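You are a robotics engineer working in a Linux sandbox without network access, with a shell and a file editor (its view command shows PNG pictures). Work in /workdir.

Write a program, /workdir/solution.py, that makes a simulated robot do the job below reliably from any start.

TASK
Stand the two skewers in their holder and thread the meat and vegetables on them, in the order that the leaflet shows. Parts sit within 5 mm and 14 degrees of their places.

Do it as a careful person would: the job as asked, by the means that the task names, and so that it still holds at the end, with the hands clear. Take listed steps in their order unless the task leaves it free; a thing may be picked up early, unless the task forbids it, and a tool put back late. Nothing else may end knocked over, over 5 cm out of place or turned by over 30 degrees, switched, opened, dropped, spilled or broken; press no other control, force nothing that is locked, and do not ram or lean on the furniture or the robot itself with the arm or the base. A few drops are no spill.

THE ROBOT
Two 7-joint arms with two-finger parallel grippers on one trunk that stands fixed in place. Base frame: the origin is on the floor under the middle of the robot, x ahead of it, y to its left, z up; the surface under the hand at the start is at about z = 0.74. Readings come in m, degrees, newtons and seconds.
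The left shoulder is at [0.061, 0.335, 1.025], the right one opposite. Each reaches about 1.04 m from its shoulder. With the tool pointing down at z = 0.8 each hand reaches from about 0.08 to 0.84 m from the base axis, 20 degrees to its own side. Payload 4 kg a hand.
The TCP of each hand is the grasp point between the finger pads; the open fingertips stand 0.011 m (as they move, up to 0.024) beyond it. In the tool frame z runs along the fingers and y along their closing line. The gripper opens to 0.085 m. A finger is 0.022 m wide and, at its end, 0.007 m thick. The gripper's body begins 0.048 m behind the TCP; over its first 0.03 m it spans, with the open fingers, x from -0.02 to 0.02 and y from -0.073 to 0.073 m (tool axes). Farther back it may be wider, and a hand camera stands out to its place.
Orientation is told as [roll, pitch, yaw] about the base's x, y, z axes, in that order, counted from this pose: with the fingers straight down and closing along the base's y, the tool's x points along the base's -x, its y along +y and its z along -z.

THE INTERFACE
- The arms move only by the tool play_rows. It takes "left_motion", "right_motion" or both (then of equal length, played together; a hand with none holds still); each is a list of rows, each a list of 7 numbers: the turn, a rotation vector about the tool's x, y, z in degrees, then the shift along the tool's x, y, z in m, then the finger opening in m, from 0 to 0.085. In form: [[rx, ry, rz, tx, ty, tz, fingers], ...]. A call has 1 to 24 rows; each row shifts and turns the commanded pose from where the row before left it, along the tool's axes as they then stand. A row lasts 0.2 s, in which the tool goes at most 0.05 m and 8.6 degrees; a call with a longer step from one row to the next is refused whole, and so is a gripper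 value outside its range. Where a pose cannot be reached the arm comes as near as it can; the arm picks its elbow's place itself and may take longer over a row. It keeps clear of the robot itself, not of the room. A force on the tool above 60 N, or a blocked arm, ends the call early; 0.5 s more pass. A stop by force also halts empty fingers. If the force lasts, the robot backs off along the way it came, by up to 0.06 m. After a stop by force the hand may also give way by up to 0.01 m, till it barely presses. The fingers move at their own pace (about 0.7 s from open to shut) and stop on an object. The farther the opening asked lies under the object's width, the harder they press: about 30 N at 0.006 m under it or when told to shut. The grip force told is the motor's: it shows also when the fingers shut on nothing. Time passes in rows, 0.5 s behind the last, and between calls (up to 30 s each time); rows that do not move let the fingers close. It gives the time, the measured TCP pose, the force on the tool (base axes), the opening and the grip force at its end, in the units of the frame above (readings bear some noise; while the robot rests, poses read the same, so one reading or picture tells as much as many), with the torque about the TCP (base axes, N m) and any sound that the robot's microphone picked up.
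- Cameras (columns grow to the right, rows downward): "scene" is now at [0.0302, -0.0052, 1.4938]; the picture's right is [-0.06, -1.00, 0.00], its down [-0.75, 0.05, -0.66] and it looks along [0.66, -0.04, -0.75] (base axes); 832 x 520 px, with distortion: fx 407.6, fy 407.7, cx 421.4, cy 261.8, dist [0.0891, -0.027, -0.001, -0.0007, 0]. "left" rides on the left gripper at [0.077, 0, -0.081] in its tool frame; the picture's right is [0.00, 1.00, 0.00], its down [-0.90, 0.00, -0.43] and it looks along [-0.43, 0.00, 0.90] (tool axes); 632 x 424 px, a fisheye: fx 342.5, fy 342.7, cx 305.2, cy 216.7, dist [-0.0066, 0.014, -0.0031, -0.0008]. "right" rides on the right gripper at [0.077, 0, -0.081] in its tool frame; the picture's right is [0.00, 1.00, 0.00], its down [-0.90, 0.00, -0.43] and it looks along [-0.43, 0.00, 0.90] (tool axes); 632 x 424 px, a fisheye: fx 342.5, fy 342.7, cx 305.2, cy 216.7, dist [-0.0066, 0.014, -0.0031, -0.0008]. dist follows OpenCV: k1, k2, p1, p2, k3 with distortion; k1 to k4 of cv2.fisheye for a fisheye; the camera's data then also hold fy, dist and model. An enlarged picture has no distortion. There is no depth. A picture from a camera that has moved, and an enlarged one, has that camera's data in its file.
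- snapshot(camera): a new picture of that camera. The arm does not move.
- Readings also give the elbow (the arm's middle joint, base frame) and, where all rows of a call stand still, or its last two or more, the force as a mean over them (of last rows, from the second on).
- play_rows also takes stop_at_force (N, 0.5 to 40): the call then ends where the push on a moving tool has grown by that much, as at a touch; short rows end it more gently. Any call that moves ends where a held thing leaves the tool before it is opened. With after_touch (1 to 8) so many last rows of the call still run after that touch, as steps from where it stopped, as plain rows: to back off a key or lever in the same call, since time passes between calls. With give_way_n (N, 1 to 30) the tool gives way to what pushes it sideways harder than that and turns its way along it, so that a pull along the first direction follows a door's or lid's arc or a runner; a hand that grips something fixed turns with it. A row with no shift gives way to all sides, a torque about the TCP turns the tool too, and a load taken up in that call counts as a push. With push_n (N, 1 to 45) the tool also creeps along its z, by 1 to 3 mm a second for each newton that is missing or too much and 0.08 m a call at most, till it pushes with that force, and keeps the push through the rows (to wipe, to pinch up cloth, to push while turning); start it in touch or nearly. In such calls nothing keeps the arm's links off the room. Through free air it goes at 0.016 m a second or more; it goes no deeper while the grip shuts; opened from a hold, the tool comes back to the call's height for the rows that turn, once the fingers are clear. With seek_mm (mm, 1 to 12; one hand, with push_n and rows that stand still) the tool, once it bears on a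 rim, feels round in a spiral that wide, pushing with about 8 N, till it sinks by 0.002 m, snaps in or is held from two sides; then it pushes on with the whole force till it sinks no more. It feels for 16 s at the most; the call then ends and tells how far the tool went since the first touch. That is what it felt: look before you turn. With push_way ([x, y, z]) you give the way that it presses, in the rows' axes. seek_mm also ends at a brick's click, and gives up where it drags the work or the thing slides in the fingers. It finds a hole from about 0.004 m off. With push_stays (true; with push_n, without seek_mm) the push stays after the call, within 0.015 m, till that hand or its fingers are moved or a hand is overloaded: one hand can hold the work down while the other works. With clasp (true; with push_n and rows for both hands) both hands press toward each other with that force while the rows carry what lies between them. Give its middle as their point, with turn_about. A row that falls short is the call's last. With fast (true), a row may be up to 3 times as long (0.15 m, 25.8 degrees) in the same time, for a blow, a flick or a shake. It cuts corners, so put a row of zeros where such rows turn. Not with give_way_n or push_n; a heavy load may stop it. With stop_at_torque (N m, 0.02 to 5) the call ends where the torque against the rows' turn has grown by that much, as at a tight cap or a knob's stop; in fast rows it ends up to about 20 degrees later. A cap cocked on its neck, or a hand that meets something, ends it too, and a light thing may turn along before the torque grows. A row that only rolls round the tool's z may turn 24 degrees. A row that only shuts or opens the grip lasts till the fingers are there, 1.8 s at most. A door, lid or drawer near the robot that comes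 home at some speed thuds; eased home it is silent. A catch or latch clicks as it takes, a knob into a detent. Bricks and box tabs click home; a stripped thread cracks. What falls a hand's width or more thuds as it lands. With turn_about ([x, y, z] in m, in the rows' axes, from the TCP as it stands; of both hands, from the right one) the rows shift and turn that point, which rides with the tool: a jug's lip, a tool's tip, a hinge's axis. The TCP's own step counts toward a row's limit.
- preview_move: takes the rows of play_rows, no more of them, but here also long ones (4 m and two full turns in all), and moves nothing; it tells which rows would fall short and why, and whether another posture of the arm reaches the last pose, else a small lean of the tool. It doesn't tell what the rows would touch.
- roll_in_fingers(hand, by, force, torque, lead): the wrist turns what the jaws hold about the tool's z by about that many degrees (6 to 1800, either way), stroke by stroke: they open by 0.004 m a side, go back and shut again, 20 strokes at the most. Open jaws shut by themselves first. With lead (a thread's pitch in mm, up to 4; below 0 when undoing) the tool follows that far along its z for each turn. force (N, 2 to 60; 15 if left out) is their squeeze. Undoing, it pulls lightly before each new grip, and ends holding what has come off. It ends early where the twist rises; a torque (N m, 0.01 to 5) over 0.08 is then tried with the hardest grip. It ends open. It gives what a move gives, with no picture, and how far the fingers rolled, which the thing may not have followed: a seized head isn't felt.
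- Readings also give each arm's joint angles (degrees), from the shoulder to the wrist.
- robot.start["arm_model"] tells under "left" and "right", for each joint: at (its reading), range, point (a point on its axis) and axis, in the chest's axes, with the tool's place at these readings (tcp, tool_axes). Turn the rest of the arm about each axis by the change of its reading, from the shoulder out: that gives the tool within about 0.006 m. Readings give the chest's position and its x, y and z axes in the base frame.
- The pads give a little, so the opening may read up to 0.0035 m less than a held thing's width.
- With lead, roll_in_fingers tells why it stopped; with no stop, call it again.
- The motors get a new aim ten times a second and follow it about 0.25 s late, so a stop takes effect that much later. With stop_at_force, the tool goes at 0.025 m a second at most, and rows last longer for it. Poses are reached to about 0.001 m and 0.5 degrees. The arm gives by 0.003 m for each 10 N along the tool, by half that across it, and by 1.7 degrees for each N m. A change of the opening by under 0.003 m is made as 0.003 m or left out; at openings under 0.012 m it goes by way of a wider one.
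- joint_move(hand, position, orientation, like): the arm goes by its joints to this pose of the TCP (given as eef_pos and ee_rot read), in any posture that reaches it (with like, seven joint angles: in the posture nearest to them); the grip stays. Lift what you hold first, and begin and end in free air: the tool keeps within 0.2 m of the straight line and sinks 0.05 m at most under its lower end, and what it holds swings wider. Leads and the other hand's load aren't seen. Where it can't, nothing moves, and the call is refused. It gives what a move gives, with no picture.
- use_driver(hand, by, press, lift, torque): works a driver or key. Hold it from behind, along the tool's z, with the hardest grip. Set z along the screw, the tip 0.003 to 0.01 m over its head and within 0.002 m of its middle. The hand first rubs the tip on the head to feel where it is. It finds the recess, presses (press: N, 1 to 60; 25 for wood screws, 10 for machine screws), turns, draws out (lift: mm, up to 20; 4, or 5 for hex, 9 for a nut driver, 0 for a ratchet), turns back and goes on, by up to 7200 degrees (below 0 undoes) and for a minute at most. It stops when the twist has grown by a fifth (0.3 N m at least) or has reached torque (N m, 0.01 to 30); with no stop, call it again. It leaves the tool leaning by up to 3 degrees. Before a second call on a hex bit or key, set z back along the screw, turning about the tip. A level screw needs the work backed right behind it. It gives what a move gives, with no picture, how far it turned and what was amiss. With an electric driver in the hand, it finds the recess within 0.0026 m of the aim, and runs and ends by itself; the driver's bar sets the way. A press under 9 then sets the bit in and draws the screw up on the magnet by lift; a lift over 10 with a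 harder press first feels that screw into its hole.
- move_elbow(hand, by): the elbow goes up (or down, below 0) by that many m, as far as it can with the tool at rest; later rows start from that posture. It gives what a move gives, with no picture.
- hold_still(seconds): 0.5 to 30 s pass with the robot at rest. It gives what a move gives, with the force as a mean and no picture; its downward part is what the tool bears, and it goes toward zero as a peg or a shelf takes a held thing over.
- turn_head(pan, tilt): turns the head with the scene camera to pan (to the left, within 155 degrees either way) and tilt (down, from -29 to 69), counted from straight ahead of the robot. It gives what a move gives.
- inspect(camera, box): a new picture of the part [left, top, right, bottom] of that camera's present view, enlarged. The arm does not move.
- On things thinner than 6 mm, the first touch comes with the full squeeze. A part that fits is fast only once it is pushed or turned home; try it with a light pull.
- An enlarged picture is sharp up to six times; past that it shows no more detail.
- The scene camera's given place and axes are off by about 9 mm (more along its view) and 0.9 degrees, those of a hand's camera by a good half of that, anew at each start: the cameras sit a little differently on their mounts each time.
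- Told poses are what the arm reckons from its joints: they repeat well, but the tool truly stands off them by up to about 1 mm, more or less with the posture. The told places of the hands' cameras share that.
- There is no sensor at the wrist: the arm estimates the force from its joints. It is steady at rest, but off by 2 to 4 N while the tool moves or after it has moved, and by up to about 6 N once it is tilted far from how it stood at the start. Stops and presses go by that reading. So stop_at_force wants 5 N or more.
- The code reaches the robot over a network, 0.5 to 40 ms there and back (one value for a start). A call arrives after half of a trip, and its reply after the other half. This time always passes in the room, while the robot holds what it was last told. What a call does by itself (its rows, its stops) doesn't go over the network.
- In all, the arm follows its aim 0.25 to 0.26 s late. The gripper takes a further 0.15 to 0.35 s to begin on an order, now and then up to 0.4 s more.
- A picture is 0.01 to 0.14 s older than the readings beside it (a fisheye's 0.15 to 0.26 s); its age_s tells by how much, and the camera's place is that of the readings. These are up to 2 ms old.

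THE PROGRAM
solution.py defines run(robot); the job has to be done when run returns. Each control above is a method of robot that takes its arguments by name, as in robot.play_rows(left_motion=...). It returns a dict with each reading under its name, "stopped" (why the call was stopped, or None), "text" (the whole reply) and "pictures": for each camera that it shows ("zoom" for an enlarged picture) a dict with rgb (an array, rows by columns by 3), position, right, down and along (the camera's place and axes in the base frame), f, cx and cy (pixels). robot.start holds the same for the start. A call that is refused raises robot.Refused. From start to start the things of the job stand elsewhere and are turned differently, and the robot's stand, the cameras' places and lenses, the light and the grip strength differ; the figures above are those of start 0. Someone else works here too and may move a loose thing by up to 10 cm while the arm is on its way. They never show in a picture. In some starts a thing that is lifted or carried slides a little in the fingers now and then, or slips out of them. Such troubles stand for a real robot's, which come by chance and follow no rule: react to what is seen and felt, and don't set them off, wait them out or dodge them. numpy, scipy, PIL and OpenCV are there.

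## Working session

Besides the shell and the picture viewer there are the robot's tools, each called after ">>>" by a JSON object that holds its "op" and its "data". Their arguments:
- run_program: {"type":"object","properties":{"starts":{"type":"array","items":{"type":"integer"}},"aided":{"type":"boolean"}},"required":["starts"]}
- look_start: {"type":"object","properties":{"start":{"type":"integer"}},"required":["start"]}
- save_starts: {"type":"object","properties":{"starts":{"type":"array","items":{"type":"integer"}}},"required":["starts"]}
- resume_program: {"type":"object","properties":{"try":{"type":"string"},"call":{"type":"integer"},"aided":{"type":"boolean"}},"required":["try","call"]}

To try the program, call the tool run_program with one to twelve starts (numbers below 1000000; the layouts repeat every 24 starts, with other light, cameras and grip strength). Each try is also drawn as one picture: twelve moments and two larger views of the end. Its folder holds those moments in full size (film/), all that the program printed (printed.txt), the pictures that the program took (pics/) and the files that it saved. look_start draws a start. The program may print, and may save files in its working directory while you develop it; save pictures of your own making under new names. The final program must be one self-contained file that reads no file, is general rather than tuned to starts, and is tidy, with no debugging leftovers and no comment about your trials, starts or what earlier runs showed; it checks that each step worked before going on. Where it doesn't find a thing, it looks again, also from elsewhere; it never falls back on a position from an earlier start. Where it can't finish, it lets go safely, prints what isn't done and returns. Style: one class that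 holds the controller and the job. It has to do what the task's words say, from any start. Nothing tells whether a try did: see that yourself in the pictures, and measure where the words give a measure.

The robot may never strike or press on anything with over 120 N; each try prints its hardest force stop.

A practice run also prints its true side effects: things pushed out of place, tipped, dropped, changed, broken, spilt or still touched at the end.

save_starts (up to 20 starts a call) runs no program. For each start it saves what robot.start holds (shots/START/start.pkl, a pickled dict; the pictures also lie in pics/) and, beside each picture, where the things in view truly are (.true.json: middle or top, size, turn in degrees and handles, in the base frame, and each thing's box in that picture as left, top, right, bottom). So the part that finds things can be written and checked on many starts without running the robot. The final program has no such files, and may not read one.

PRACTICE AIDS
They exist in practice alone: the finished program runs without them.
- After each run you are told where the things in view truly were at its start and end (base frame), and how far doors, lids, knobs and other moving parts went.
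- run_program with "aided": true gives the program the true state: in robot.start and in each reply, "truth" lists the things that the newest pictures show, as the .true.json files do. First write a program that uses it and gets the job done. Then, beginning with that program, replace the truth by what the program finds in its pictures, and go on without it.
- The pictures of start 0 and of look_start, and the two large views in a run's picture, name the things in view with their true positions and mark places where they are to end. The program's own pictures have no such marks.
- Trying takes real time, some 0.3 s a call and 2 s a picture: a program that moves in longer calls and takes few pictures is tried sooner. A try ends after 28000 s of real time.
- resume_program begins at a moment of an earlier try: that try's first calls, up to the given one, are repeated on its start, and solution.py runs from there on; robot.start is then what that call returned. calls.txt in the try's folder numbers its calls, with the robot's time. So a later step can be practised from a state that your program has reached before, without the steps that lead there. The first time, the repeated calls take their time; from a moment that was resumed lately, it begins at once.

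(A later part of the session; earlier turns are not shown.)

```bash
cd /workdir && sed -n 480,980p src/core.py
```

```text
    def fingers(self, hand, *openings):
        self.opening[hand] = openings[-1]
        for opening in openings:
            self.play(hand, [[0, 0, 0, 0, 0, 0, opening]])

    def holding(self, hand):
        return self.now[hand + '_grip_force'] > 1.2 and self.now[hand + '_grip_width'] > .0013

    # ---- Cameras -------------------------------------------------------------------------------

    def carrier(self, camera):
        """Place and axes of what a camera rides on."""
        if camera == 'scene':
            told = self.lenses[camera]
            turned = Rotation.from_matrix(np.transpose([told['right'], told['down'], told['along']]))
            return np.array(told['position']), turned.as_matrix()
        pose = self.pose(camera)
        return pose[:3], axes(pose)

    def lens(self, camera, picture):
        view = SimpleNamespace(
            camera=camera, rgb=picture['rgb'], carrier=self.carrier(camera), classes=None,
            model=picture.get('model'), dist=np.array(picture.get('dist', ())),
            focal=np.array([picture['f'], picture.get('fy', picture['f'])]),
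            centre=np.array([picture['cx'], picture['cy']]))
        self.mount(view)
        return view

    def mount(self, view):
        (place, turned), (offset, leaning) = view.carrier, self.mounts[view.camera]
        view.place, view.axes = place + turned @ offset, turned @ leaning

    def snapshot(self, camera):
        picture = self.robot.snapshot(camera=camera)['pictures'][camera]
        self.lenses[camera] = picture
        return self.lens(camera, picture)

    def zoom(self, camera, points, margin):
        """An enlarged picture of some points and what lies within a margin of them."""
        whole = self.lens(camera, self.lenses[camera])
        around = np.atleast_2d(points)[:, None] + margin * np.vstack([whole.axes.T[:2], -whole.axes.T[:2]])
        pixels = project(whole, around.reshape(-1, 3))
        size = whole.rgb.shape[1::-1]
        low, high = np.clip(pixels.min(0), 0, size), np.clip(pixels.max(0), 0, size)
        if (high - low).min() < 12:
            raise RuntimeError('a place is out of the %s camera\'s sight' % camera)
        box = [int(value) for value in (*low, *high)]
        return self.lens(camera, self.robot.inspect(camera=camera, box=box)['pictures']['zoom'])

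    def classes(self, view):
        if view.classes is None:
            view.classes = classify(view.rgb, self.whites[view.camera])
        return view.classes

    def plan_view(self, views, z):
        """The colours that the views show on the map's cells, taken to lie at a height."""
        chart = np.full(MAP.shape[:2], UNSEEN, np.uint8)
        for view in views:
            seen = sample(view, self.classes(view), lifted(MAP, z), False, UNSEEN)
            chart = np.where(chart == UNSEEN, seen, chart)
        return chart

    def balance(self, views, bare):
        """Takes a camera's white from cells where the table is mostly bare."""
        rgb = np.vstack([sample(view, view.rgb, lifted(MAP, TABLE))[bare] for view in views])
        self.whites[views[0].camera] = np.median(chroma(rgb[rgb.max(1) > 70]), 0) + WHITE_FROM_TABLE

    def calibrate(self, views):
        """Fits the three cameras' mounts so that their rays to the same marks meet."""
        grid = lattice(self.holder[:2] - (.25, .34), self.holder[:2] + (.14, .34), .0006)
        grid = lifted(grid.reshape(-1, len(np.unique(grid[:, 0])), 2), BOARD)
        marks = []
        for view in views:
            flat = sample(view, view.rgb, grid)
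            lit = cv2.erode((flat.max(2) > 45).astype(np.uint8), disc(4))
            keys, looks = cv2.SIFT_create(2500, contrastThreshold=.01).detectAndCompute(
                cv2.cvtColor(flat, cv2.COLOR_RGB2GRAY), lit)
            small = [key.size < 12 for key in keys]
            spots = np.float32([key.pt for key in keys])[small]
            points = grid[0, 0] + np.outer(spots[:, 0], grid[0, 1] - grid[0, 0]) \
                + np.outer(spots[:, 1], grid[1, 0] - grid[0, 0])
            marks.append((points, looks[small], (points - view.place) @ view.axes))
        pairs = []
        for i, j in product(range(len(views)), repeat=2):
            if i < j and views[i].camera != 'scene':
                for best, second in cv2.BFMatcher().knnMatch(marks[i][1], marks[j][1], k=2):
                    a, b = marks[i][0][best.queryIdx], marks[j][0][best.trainIdx]
                    if (best.distance < .75 * second.distance and np.linalg.norm(a - b) < .04
                            and angle(a - views[i].place, b - views[j].place) > 9):
                        pairs.append((i, j, unit(marks[i][2][best.queryIdx]), unit(marks[j][2][best.trainIdx])))
        if len(pairs) < 300:
            raise RuntimeError('too few marks to calibrate the cameras')
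        first, second, rays, other_rays = map(np.array, zip(*pairs))
        nominal = dict(self.mounts)

        def misses(changes):
            for (camera, (offset, leaning)), change in zip(nominal.items(), changes.reshape(3, 6)):
                self.mounts[camera] = offset + change[:3] / 1000, leaning @ spin(change[3:], 1)
            for view in views:
                self.mount(view)
            place, turned = np.array([v.place for v in views]), np.array([v.axes for v in views])
            a, b = np.einsum('nij,nj->ni', turned[first], rays), np.einsum('nij,nj->ni', turned[second], other_rays)
            base = place[second] - place[first]
            lever = np.sqrt((np.cross(base, a) ** 2 + np.cross(base, b) ** 2).sum(1))
            pixels = 340 * (base * np.cross(a, b)).sum(1) / lever
            return np.r_[pixels, changes * np.tile(np.repeat([.02, .2], 3), 3)]

        changes = np.zeros(18)
        for scale in (3, .4):
            changes = least_squares(misses, changes, loss='cauchy', f_scale=scale).x
        if np.median(np.abs(misses(changes))) > 1:
            self.mounts = nominal
            raise RuntimeError('the cameras\' pictures do not agree')

    # ---- The table -----------------------------------------------------------------------------

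    def on_holder(self, points):
        """Places given in the holder's frame, whose y runs from the right socket to the left one."""
        return np.asarray(points) @ spin(UP, self.holder[2])[:2, :2].T + self.holder[:2]

    def holder_area(self, low, high):
        return footprint(self.on_holder(list(product(*zip(low, high)))))

    def find_holder(self, views):
        """Matches the plate and its two labels; gives the holder's x, y and yaw."""
        chart = self.plan_view(views, PLATE)
        layers = [coloured(chart, 'plain'), coloured(chart, 'lamb'), coloured(chart, 'yellow', 'chicken')]
        offsets = np.stack(np.meshgrid(*[np.arange(-70, 71) * CELL] * 2, indexing='ij'), -1)
        best = (0,)
        for yaw in range(-24, 25, 3):
            x, y = np.moveaxis(offsets @ spin(UP, yaw)[:2, :2], -1, 0)
            plate = (np.abs(x) < .04) & (np.abs(y) < .11)
            border = (np.abs(x) < .055) & (np.abs(y) < .125) & ~plate
            labels = [(np.abs(x + .026) < .01) & (np.abs(y - side * SOCKET_OFFSET) < .03) for side in (1, -1)]
            shapes = [plate / plate.sum() - border / border.sum()] + [.5 * l / l.sum() for l in labels]
            score = sum(fftconvolve(layer, shape[::-1, ::-1], 'same') for layer, shape in zip(layers, shapes))
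            if score.max() > best[0]:
                best = (score.max(), *MAP.reshape(-1, 2)[score.argmax()], yaw)
        if best[0] < .7:
            raise RuntimeError('the holder is not to be seen')
        return np.array(best[1:])

    def find_socket(self, views, guess):
        """Finds a socket's middle by the circles of its bore and its rim."""
        step = .0002
        offsets = np.stack(np.meshgrid(*[np.arange(-120, 121) * step] * 2, indexing='ij'), -1)
        around = (offsets[..., 0] + 1j * offsets[..., 1])[55:-55, 55:-55]
        score = 0
        for z, radius in ((RIM - .003, .0077), (RIM, .0113)):
            edges = 0
            for view in views:
                grey = sample(view, view.rgb, lifted(guess + offsets, z)).mean(2, dtype=np.float32)
                along_x, along_y = np.gradient(cv2.GaussianBlur(np.log(grey + 8), (0, 0), 1))
                slope = (along_x + 1j * along_y) * (cv2.erode(grey, disc(4)) > 0)
                edges = edges + slope ** 2 / (np.abs(slope) ** 1.5 + 1e-4)
            ring = np.exp(-((np.abs(around) - radius) / .00025) ** 2 - 2j * np.angle(around))
            score = score + fftconvolve(edges, ring / np.abs(ring).sum(), 'valid').real
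        if score.max() < 3 * score.std():
            raise RuntimeError('a socket is not to be seen')
        return guess + (np.array(np.unravel_index(score.argmax(), score.shape)) - 55) * step

    def table_views(self):
        for hand in SIDE:
            self.park(hand)
        halves = [lattice((.47, y, TABLE), (.97, y + .58, TABLE), 1) for y in self.holder[1] + np.array([0, -.58])]
        return [self.zoom('scene', corners, .015) for corners in halves]

    def prepare(self):
        """Finds the holder, then looks at it from many sides to calibrate the cameras."""
        for hand in SIDE:
            self.raise_elbow(hand)
        for hand in SIDE:
            self.park(hand)
        view = self.snapshot('scene')
        self.balance([view], (MAP[..., 0] > .5) & (np.abs(MAP[..., 1]) < .6))
        self.holder = self.find_holder([view])
        self.now = self.robot.turn_head(pan=float(bearing(self.holder)), tilt=48.)
        self.now = self.robot.hold_still(seconds=.5)
        self.snapshot('scene')
        scene = self.table_views()
        self.balance(scene, (MAP[..., 0] > .5) & (np.abs(MAP[..., 1] - self.holder[1]) < .6))
        self.chart(scene)
        views = []
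        for hand, side in SIDE.items():
            for x, y, z, yaw, tilt in ((-.06, .03, .13, 0, 55), (-.08, .11, .15, 45, 30), (-.14, .06, .16, 0, 5),
                                       (-.12, .08, .14, -55, 28), (-.14, .1, .15, -105, 0),
                                       (-.14, .12, .16, -145, -10), (-.06, .1, .14, -40, 45)):
                x, y = self.holder[:2] + (x, y * side) + self.random.normal(0, .01 * bool(self.failures), 2)
                goal = np.array([x, y, TABLE + z, 180 + yaw * side, 0, tilt])
                if self.route(hand, goal, self.body(hand), self.heights()):
                    self.go(hand, goal)
                    views.append(self.snapshot(hand))
            self.park(hand)
        if min(sum(view.camera == hand for view in views) for hand in SIDE) < 5:
            raise RuntimeError('too few views to calibrate the cameras')
        details = [self.zoom('scene', lifted(self.on_holder((-.07, y)), TABLE), .13) for y in (.15, 0, -.15)]
        self.calibrate(views + details)
        for view in scene:
            self.mount(view)
        bare = cv2.erode(coloured(self.plan_view(scene, TABLE), 'table'), disc(8)) > 0
        for hand in SIDE:
            self.balance([view for view in views if view.camera == hand], bare & self.holder_area((-.22, -.3), (.1, .3)))
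        self.holder = self.find_holder(scene)
        sockets = {hand: self.find_socket(views, self.on_holder((0, side * SOCKET_OFFSET)))
                   for hand, side in SIDE.items()}
        line = sockets['left'] - sockets['right']
        if abs(np.linalg.norm(line) - 2 * SOCKET_OFFSET) > .003:
            raise RuntimeError('the sockets were not found at their distance')
        self.holder = np.r_[sockets['right'] + line / 2, bearing(line) - 90]
        self.sockets = sockets

    def chart(self, views):
        """Draws the heights of what stays in its place: boards, rest, holder and leaflet."""
        low, high = self.plan_view(views, TABLE), self.plan_view(views, BOARD)
        table = footprint(places(np.vstack(blobs(opened(coloured(low, 'table'), 6))[:4])))
        plate = self.holder_area((-.04, -.11), (.04, .11))
        free = table & ~self.holder_area((-.05, -.12), (.075, .12))
        self.ground = np.full(MAP.shape[:2], TABLE, np.float32)
        for colour in ('plain', 'blue'):
            for outline in blobs(opened(coloured(low, colour) & coloured(high, colour) & free, 7)):
                if cv2.contourArea(outline) * CELL ** 2 > .02 and places(outline)[:, 0].max() < self.holder[0] + .2:
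                    self.ground[filled(low.shape, cv2.boxPoints(cv2.minAreaRect(outline))) > 0] = BOARD
        for outline in blobs(opened(closed(coloured(low, 'rest', 'handle'), 4) & free, 8))[:1]:
            corners = places(cv2.boxPoints(cv2.minAreaRect(outline)))
            long, short = sorted((corners[1] - corners[0], corners[2] - corners[1]), key=np.linalg.norm)[::-1]
            if np.linalg.norm(long) > .15:
                self.ground[footprint(corners)] = REST
                for end in (1, -1):
                    bar = [corners.mean(0) + unit(long) * end * a + short * b for a in (.057, .084) for b in (-.5, .5)]
                    self.ground[footprint(bar)] = BARS
        self.ground[plate] = PLATE
        for side in SIDE.values():
            self.ground[footprint(self.on_holder((0, side * SOCKET_OFFSET)), .0115)] = RIM
        behind = (MAP[..., 0] > self.holder[0] + .08) & (self.ground == TABLE) & (
            np.abs(MAP[..., 1] - self.holder[1]) < .55)
        for outline in blobs(opened(coloured(low, 'plain') & behind, 7))[:1]:
            foot = places(outline)
            self.ground[footprint(np.vstack([foot, foot + (.3, 0)]), .002)] = TABLE + .275
        self.pieces, self.skewers = [], []
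        return table & (self.ground < TABLE + .1)

    def find_pieces(self, views, table):
        """Adds the loose pieces that the views show to those already known."""
        z = TABLE + .02
        chart = self.plan_view(views, z)
        eye = views[0].place

        def seen_at(points):
            return np.array([at_height(eye, point - eye, z) for point in points])

        weight = table.astype(np.float32)
        for hand in self.standing:
            weight[footprint(seen_at(lifted(np.tile(self.sockets[hand], (2, 1)), 0) + np.outer(
                [RIM, self.stack_top(hand)], UP)), .026)] = 0
        for kind in FOOD:
            mask = coloured(chart, kind) * weight
            if kind in ('lamb', 'chicken'):
                y = SOCKET_OFFSET * (1 if kind == 'lamb' else -1)
                label = self.on_holder(list(product((-.037, -.015), (y - .031, y + .031))))
                mask[footprint(seen_at(lifted(label, PLATE)))] *= .5
            while True:
                share = cv2.filter2D(mask, -1, disc(8) / np.float32(disc(8).sum()))
                if share.max() < .52:
                    break
                xy = MAP.reshape(-1, 2)[share.argmax()]
                for _ in range(3):
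                    near = mask * footprint(xy, .024)
                    xy = (MAP * near[..., None]).sum((0, 1)) / near.sum()
                mask[footprint(xy, .02) | footprint(MAP.reshape(-1, 2)[share.argmax()], .012)] = 0
                base = min(lookup(self.ground, xy), BARS)
                centre = at_height(eye, lifted(xy, z) - eye, base + FOOD[kind][0][2])
                if all(np.linalg.norm((centre - piece.centre)[:2]) > .022 for piece in self.pieces):
                    self.pieces.append(SimpleNamespace(kind=kind, centre=centre, axes=None))

    def find_skewers(self, views, table):
        """Adds the lying skewers that the views show, by their handles."""
        z = TABLE + .018
        wood = coloured(self.plan_view(views, z), 'handle', 'chicken') & table
        for piece in self.pieces:
            wood[footprint(piece.centre, .027)] = 0
        for hand in self.standing:
            top = at_height(views[0].place, lifted(self.sockets[hand], self.stack_top(hand)) - views[0].place, z)
            wood[footprint([self.sockets[hand], top[:2]], .026)] = 0
        light = np.max([sample(view, view.rgb, lifted(MAP, z)).max(2) for view in views], 0)
        for outline in blobs(opened(wood, 2)):
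            blob = filled(wood.shape, outline) > 0
            blob = opened((blob & (light > .68 * np.percentile(light[blob], 85))).astype(np.uint8), 2) > 0
            if not .0005 < blob.sum() * CELL ** 2 < .0018:
                continue
            middle = lifted(MAP[blob].mean(0), z)
            spread, directions = np.linalg.eigh(np.cov(MAP[blob].T))
            if spread[1] < 2.2 * spread[0] or any(np.linalg.norm(middle - s.middle) < .015 for s in self.skewers):
                continue
            view = max(views, key=lambda v: -np.abs(project(v, middle) / v.rgb.shape[1::-1] - .5).max())
            ways = [spin(UP, turn + flip) @ lifted(directions[:, 1], 0) for turn in range(-8, 9, 2) for flip in (0, 180)]
            strength = [stripe(view, middle + .045 * way, middle + .17 * way, (.004, .0055), .006)[0] for way in ways]
            if max(strength) > .04:
                self.skewers.append(SimpleNamespace(middle=middle, way=ways[np.argmax(strength)]))

    def survey(self, wanted):
        """Maps the table. If the wanted kind of thing isn't seen, the hands look from elsewhere."""
        def look(views):
            self.find_pieces(views, table)
            if len(self.standing) < 2:
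                self.find_skewers(views, table)
            return bool(self.skewers) if wanted == 'skewer' else any(p.kind == wanted for p in self.pieces)

        scene = self.table_views()
        table = self.chart(scene)
        if look(scene):
            return
        for (x, y, tilt), hand in product(((-.02, .17, 50), (-.14, .12, 25), (-.08, .36, 30)), SIDE):
            goal = np.array([self.holder[0] + x, self.holder[1] + y * SIDE[hand], 1, 180 - 25 * SIDE[hand], 0, tilt])
            if self.route(hand, goal, self.body(hand), self.heights()):
                self.go(hand, goal, OPEN)
                view = self.snapshot(hand)
                self.park(hand)
                if look([view]):
                    return
        raise RuntimeError('no loose %s is to be seen' % wanted)

    def stack_top(self, hand):
        return PLATE + GUARD + sum(2 * FOOD[kind][0][2] for kind in self.threaded[hand])

    def heights(self, without=None, piece_radius=.022):
        """The map with the loose things and the standing skewers on it, widened by a cell."""
        heights = self.ground.copy()

        def draw(points, radius, top):
            np.maximum(heights, top, out=heights, where=footprint(points, radius))

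        for piece in self.pieces:
            if piece is not without:
                draw(piece.centre, piece_radius, piece.centre[2] + .02)
        for skewer in self.skewers:
            if skewer is not without:
                start = skewer.middle - skewer.way * HANDLE / 2
                draw([start, start + skewer.way * GUARD], .012, start[2] + .013)
                draw([start, start + skewer.way * LENGTH], .006, start[2] + .005)
        for hand in self.standing:
            draw(self.sockets[hand], .026, TIP + .003)
        return cv2.dilate(heights, disc(1))

    # ---- A close look --------------------------------------------------------------------------

    def viewpoints(self, hand, point, offsets):
        """Takes the hand's camera to those offsets from a point that it can reach, one by one."""
        yaw = self.easy_yaw(hand, point)
        forward = spin(UP, yaw - 180)[:, 0]
        for offset in offsets:
            lean = np.degrees(np.arctan2(-offset @ forward, offset[2])) + CAMERA_LEAN
            for distance, above in product((1, 1.35, 1.7), (4, 19)):
                goal = np.r_[0, 0, 0, yaw, 0, lean - above]
                goal[:3] = point + offset * distance - axes(goal) @ self.mounts[hand][0]
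                if self.comfortable(hand, goal) and self.route(hand, goal, self.body(hand, OPEN), self.heights()):
                    self.go(hand, goal, OPEN)
                    yield
                    break

    def silhouette(self, view, colour, points, radius):
        """The outline of a colour's largest patch within a radius of some points, and that area."""
        scale = view.focal[0] / ((np.mean(points, 0) - view.place) @ view.axes[:, 2])
        around = np.asarray(points)[:, None] + radius * np.array(
            [view.axes @ spin(UP, turn)[:, 0] for turn in range(0, 360, 15)])
        within = filled(view.rgb.shape[:2], project(view, around.reshape(-1, 3)))
        mask = coloured(self.classes(view), colour, SHADED.get(colour, colour)) & within
        if colour == 'handle' and mask.any():
            light = view.rgb.max(2)
            mask &= light > .55 * np.percentile(light[mask > 0], 85)
        found = blobs(closed(opened(mask, .0006 * scale), .001 * scale))
        if not found or cv2.contourArea(found[0]) < .00022 * scale ** 2:
            raise RuntimeError('the %s is not where it was' % colour)
        return SimpleNamespace(view=view, outline=found[0], within=within, scale=scale)

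    def sight(self, view, kind, centre, radius):
        """A piece's silhouette, with the outline of its slot if that is to be seen."""
        seen = self.silhouette(view, kind, [centre], radius)
        mm = seen.scale / 1000
        light = cv2.GaussianBlur(view.rgb.max(2), (0, 0), .8)
        shade = light / (cv2.medianBlur(light, 2 * min(int(5 * mm), 120) + 1) + 1.)
        through = coloured(self.classes(view), 'table', 'plain', 'blue') & (shade < .95)
        dark = ((shade < .66) | through) & cv2.erode(filled(light.shape, seen.outline), disc(.7 * mm))
        seen.slot, best = None, .6
        for outline in blobs(opened(dark, .25 * mm)):
            area = cv2.contourArea(outline) / mm ** 2
            if 4 < area < 42 and max(cv2.minAreaRect(outline)[1]) < 10 * mm:
                hull = filled(light.shape, outline) > 0
                score = min(area, 15) * (area * mm ** 2 / hull.sum()) ** 3 * (.66 - np.percentile(shade[hull], 25))
                score /= 1 + (np.linalg.norm(outline.mean(0) - project(view, centre)) / (20 * mm)) ** 4
                if score > best:
                    seen.slot, best = outline, score
        return seen

    @staticmethod
    def fit_piece(kind, sights, centre, guesses, stiffness=0):
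        """Fits a piece's middle and axes to its outlines; stiffness holds them near the guess."""
        sides = [(s.view.place, tangents(s.view, s.outline, 32, s.within)) for s in sights]
        slots = [(s.view.place, tangents(s.view, s.slot, 16)) for s in sights if s.slot is not None]
        normals = np.vstack([plane for _, plane in sides])

        def misses(change, guess):
            middle, turned = centre + change[:3] / 1000, guess @ spin(change[3:], 3)
            errors = [(gaps(sides, middle) + extent(kind, normals @ turned)) / .0006, change * stiffness]
            for place, planes in slots:
                mouth = middle + turned[:, 2] * FOOD[kind][0][2] * np.sign((place - middle) @ turned[:, 2])
                errors.append((planes @ (mouth - place) + np.abs(planes @ turned[:, :2]) @ SLOT) / .0002)
            return np.concatenate(errors)

        fits = [(least_squares(misses, np.zeros(6), args=(guess,), loss='cauchy', max_nfev=60), guess)
                for guess in guesses]
        fit, guess = min(fits, key=lambda pair: pair[0].cost)
        turned = guess @ spin(fit.x[3:], 3)
        return centre + fit.x[:3] / 1000, turned * (1, -1, -1) if turned[2, 2] < 0 else turned

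    def examine(self, piece):
        """Looks at a piece from two sides or more, till its slot shows, and fits its pose."""
        hands = sorted(SIDE, key=lambda hand: -SIDE[hand] * (piece.centre[1] - self.holder[1]))
        sights = []
        for hand in hands:
            turned = spin(UP, self.easy_yaw(hand, piece.centre) - 180 + self.random.normal(0, 20) * bool(self.failures))
            offsets = [turned @ (x, y, .17) for x, y in ((-.03, .08), (-.03, -.08), (-.13, 0), (.09, 0), (-.1, .12),
                                                         (-.1, -.12), (.05, .11), (.05, -.11))]
            for _ in self.viewpoints(hand, piece.centre, offsets):
                sights.append(self.sight(self.zoom(hand, piece.centre, .04), piece.kind, piece.centre, .031))
                if len(sights) > 1 and any(seen.slot is not None for seen in sights):
                    return self.locate(piece, sights)
            self.park(hand)
        raise RuntimeError('the slot of the %s is not to be seen' % piece.kind)

    def locate(self, piece, sights):
        depth = FOOD[piece.kind][0][2]
        centre = crossing([s.view.place for s in sights],
                          [ray(s.view, (s.outline.min(0) + s.outline.max(0)) / 2) for s in sights])
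        best = max((s for s in sights if s.slot is not None), key=lambda s: cv2.contourArea(s.slot))
        line = ray(best.view, best.slot.mean(0))
        aside = best.view.place + line * ((centre - best.view.place) @ line) - centre
        hole = unit(aside - line * np.sqrt(max(depth ** 2 - aside @ aside, (depth / 5) ** 2)))
        tipped = Rotation.align_vectors([hole], [UP])[0].as_matrix()
        centre, turned = self.fit_piece(piece.kind, sights, centre, [tipped @ spin(UP, a) for a in (0, 45, 90, 135)])
        sights = [self.sight(s.view, piece.kind, centre, .023) for s in sights]
        centre, turned = self.fit_piece(piece.kind, sights, centre, [turned])
        if np.linalg.norm(centre - piece.centre) > .025:
            raise RuntimeError('the %s has moved' % piece.kind)
        self.set_pose(piece, centre, turned)

    def set_pose(self, piece, centre, turned):
        """Notes a piece's pose; one that lies flat is put exactly on its support."""
        depth = FOOD[piece.kind][0][2]
        levels = np.unique(self.ground[footprint(centre, .012)])
        level = levels[np.abs(levels + depth - centre[2]).argmin()]
        piece.flat = angle(turned[:, 2], UP) < 7 and abs(level + depth - centre[2]) < .0045
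        if piece.flat:
            centre = lifted((centre + turned[:, 2] * depth)[:2], level + depth)
            turned = spin(UP, bearing(turned[:, 0]))
        piece.centre, piece.axes = centre, turned

    # ---- Taking and putting down ---------------------------------------------------------------

    @staticmethod
    def approach(pose):
        """The steepest way up that is square to the fingers' closing line."""
        closing = axes(pose)[:, 1]
        return unit(UP - closing * closing[2])

    def hover(self, pose):
        return shifted(pose, self.approach(pose) * HOVER)

    def grasp(self, hand, piece, angles, heights, aside=0.):
        """The pose that has a piece between the pads and clears the map, or None if the arm can't
        have it. The hold is how far within the pads' edges the piece's middle then lies."""
        pose = np.r_[piece.centre, near_turn(angles[0], self.easy_yaw(hand, piece.centre)), angles[1:]]
        tool = axes(pose)
        width = 2 * extent(piece.kind, tool[:, 1] @ piece.axes)
        pose[:3] += tool[:, 0] * aside - tool[:, 2] * (fingertip(width) - .011)
        if not self.comfortable(hand, pose):
            return None
        body, way = gripper(width + .009, width), self.approach(pose)
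        for _ in range(4):
            short = .002 - clearance(heights, pose, body)
            if short < .0002:
                x, _, z = (piece.centre - pose[:3]) @ tool
                return SimpleNamespace(hand=hand, pose=pose, width=width, opening=width + .009,
                                       hold=min(fingertip(width) - z, PAD - abs(x)))
            pose[:3] += way * min(short, .02) / way[2]
        return None

    def reachable(self, hand, pose, body, start=None, joints=None):
        """The joint angles over a pose after going down to it and up again, or None."""
        over = self.hover(pose)
        found = self.route(hand, over, body, self.heights(), start, joints)
        return None if found is None else self.rehearse(hand, found[1], [over, pose, over])

    def threading_grasp(self, hand, piece, heights):
        grasps = [self.grasp(hand, piece, (bearing(piece.axes[:, 0]) + flip, 0, THREAD_TILT), heights)
                  for flip in (0, 180)]
        grasps = [grasp for grasp in grasps if grasp and grasp.hold > .0028
                  and -110 < (grasp.pose[3] - 180) * SIDE[hand] < 60]
        return min(grasps, key=lambda grasp: abs(grasp.pose[3] - 180 + 45 * SIDE[hand]), default=None)

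    def moving_grasps(self, hand, piece, heights):
        """Grasps after which the piece can be put down flat, the surest first."""
```

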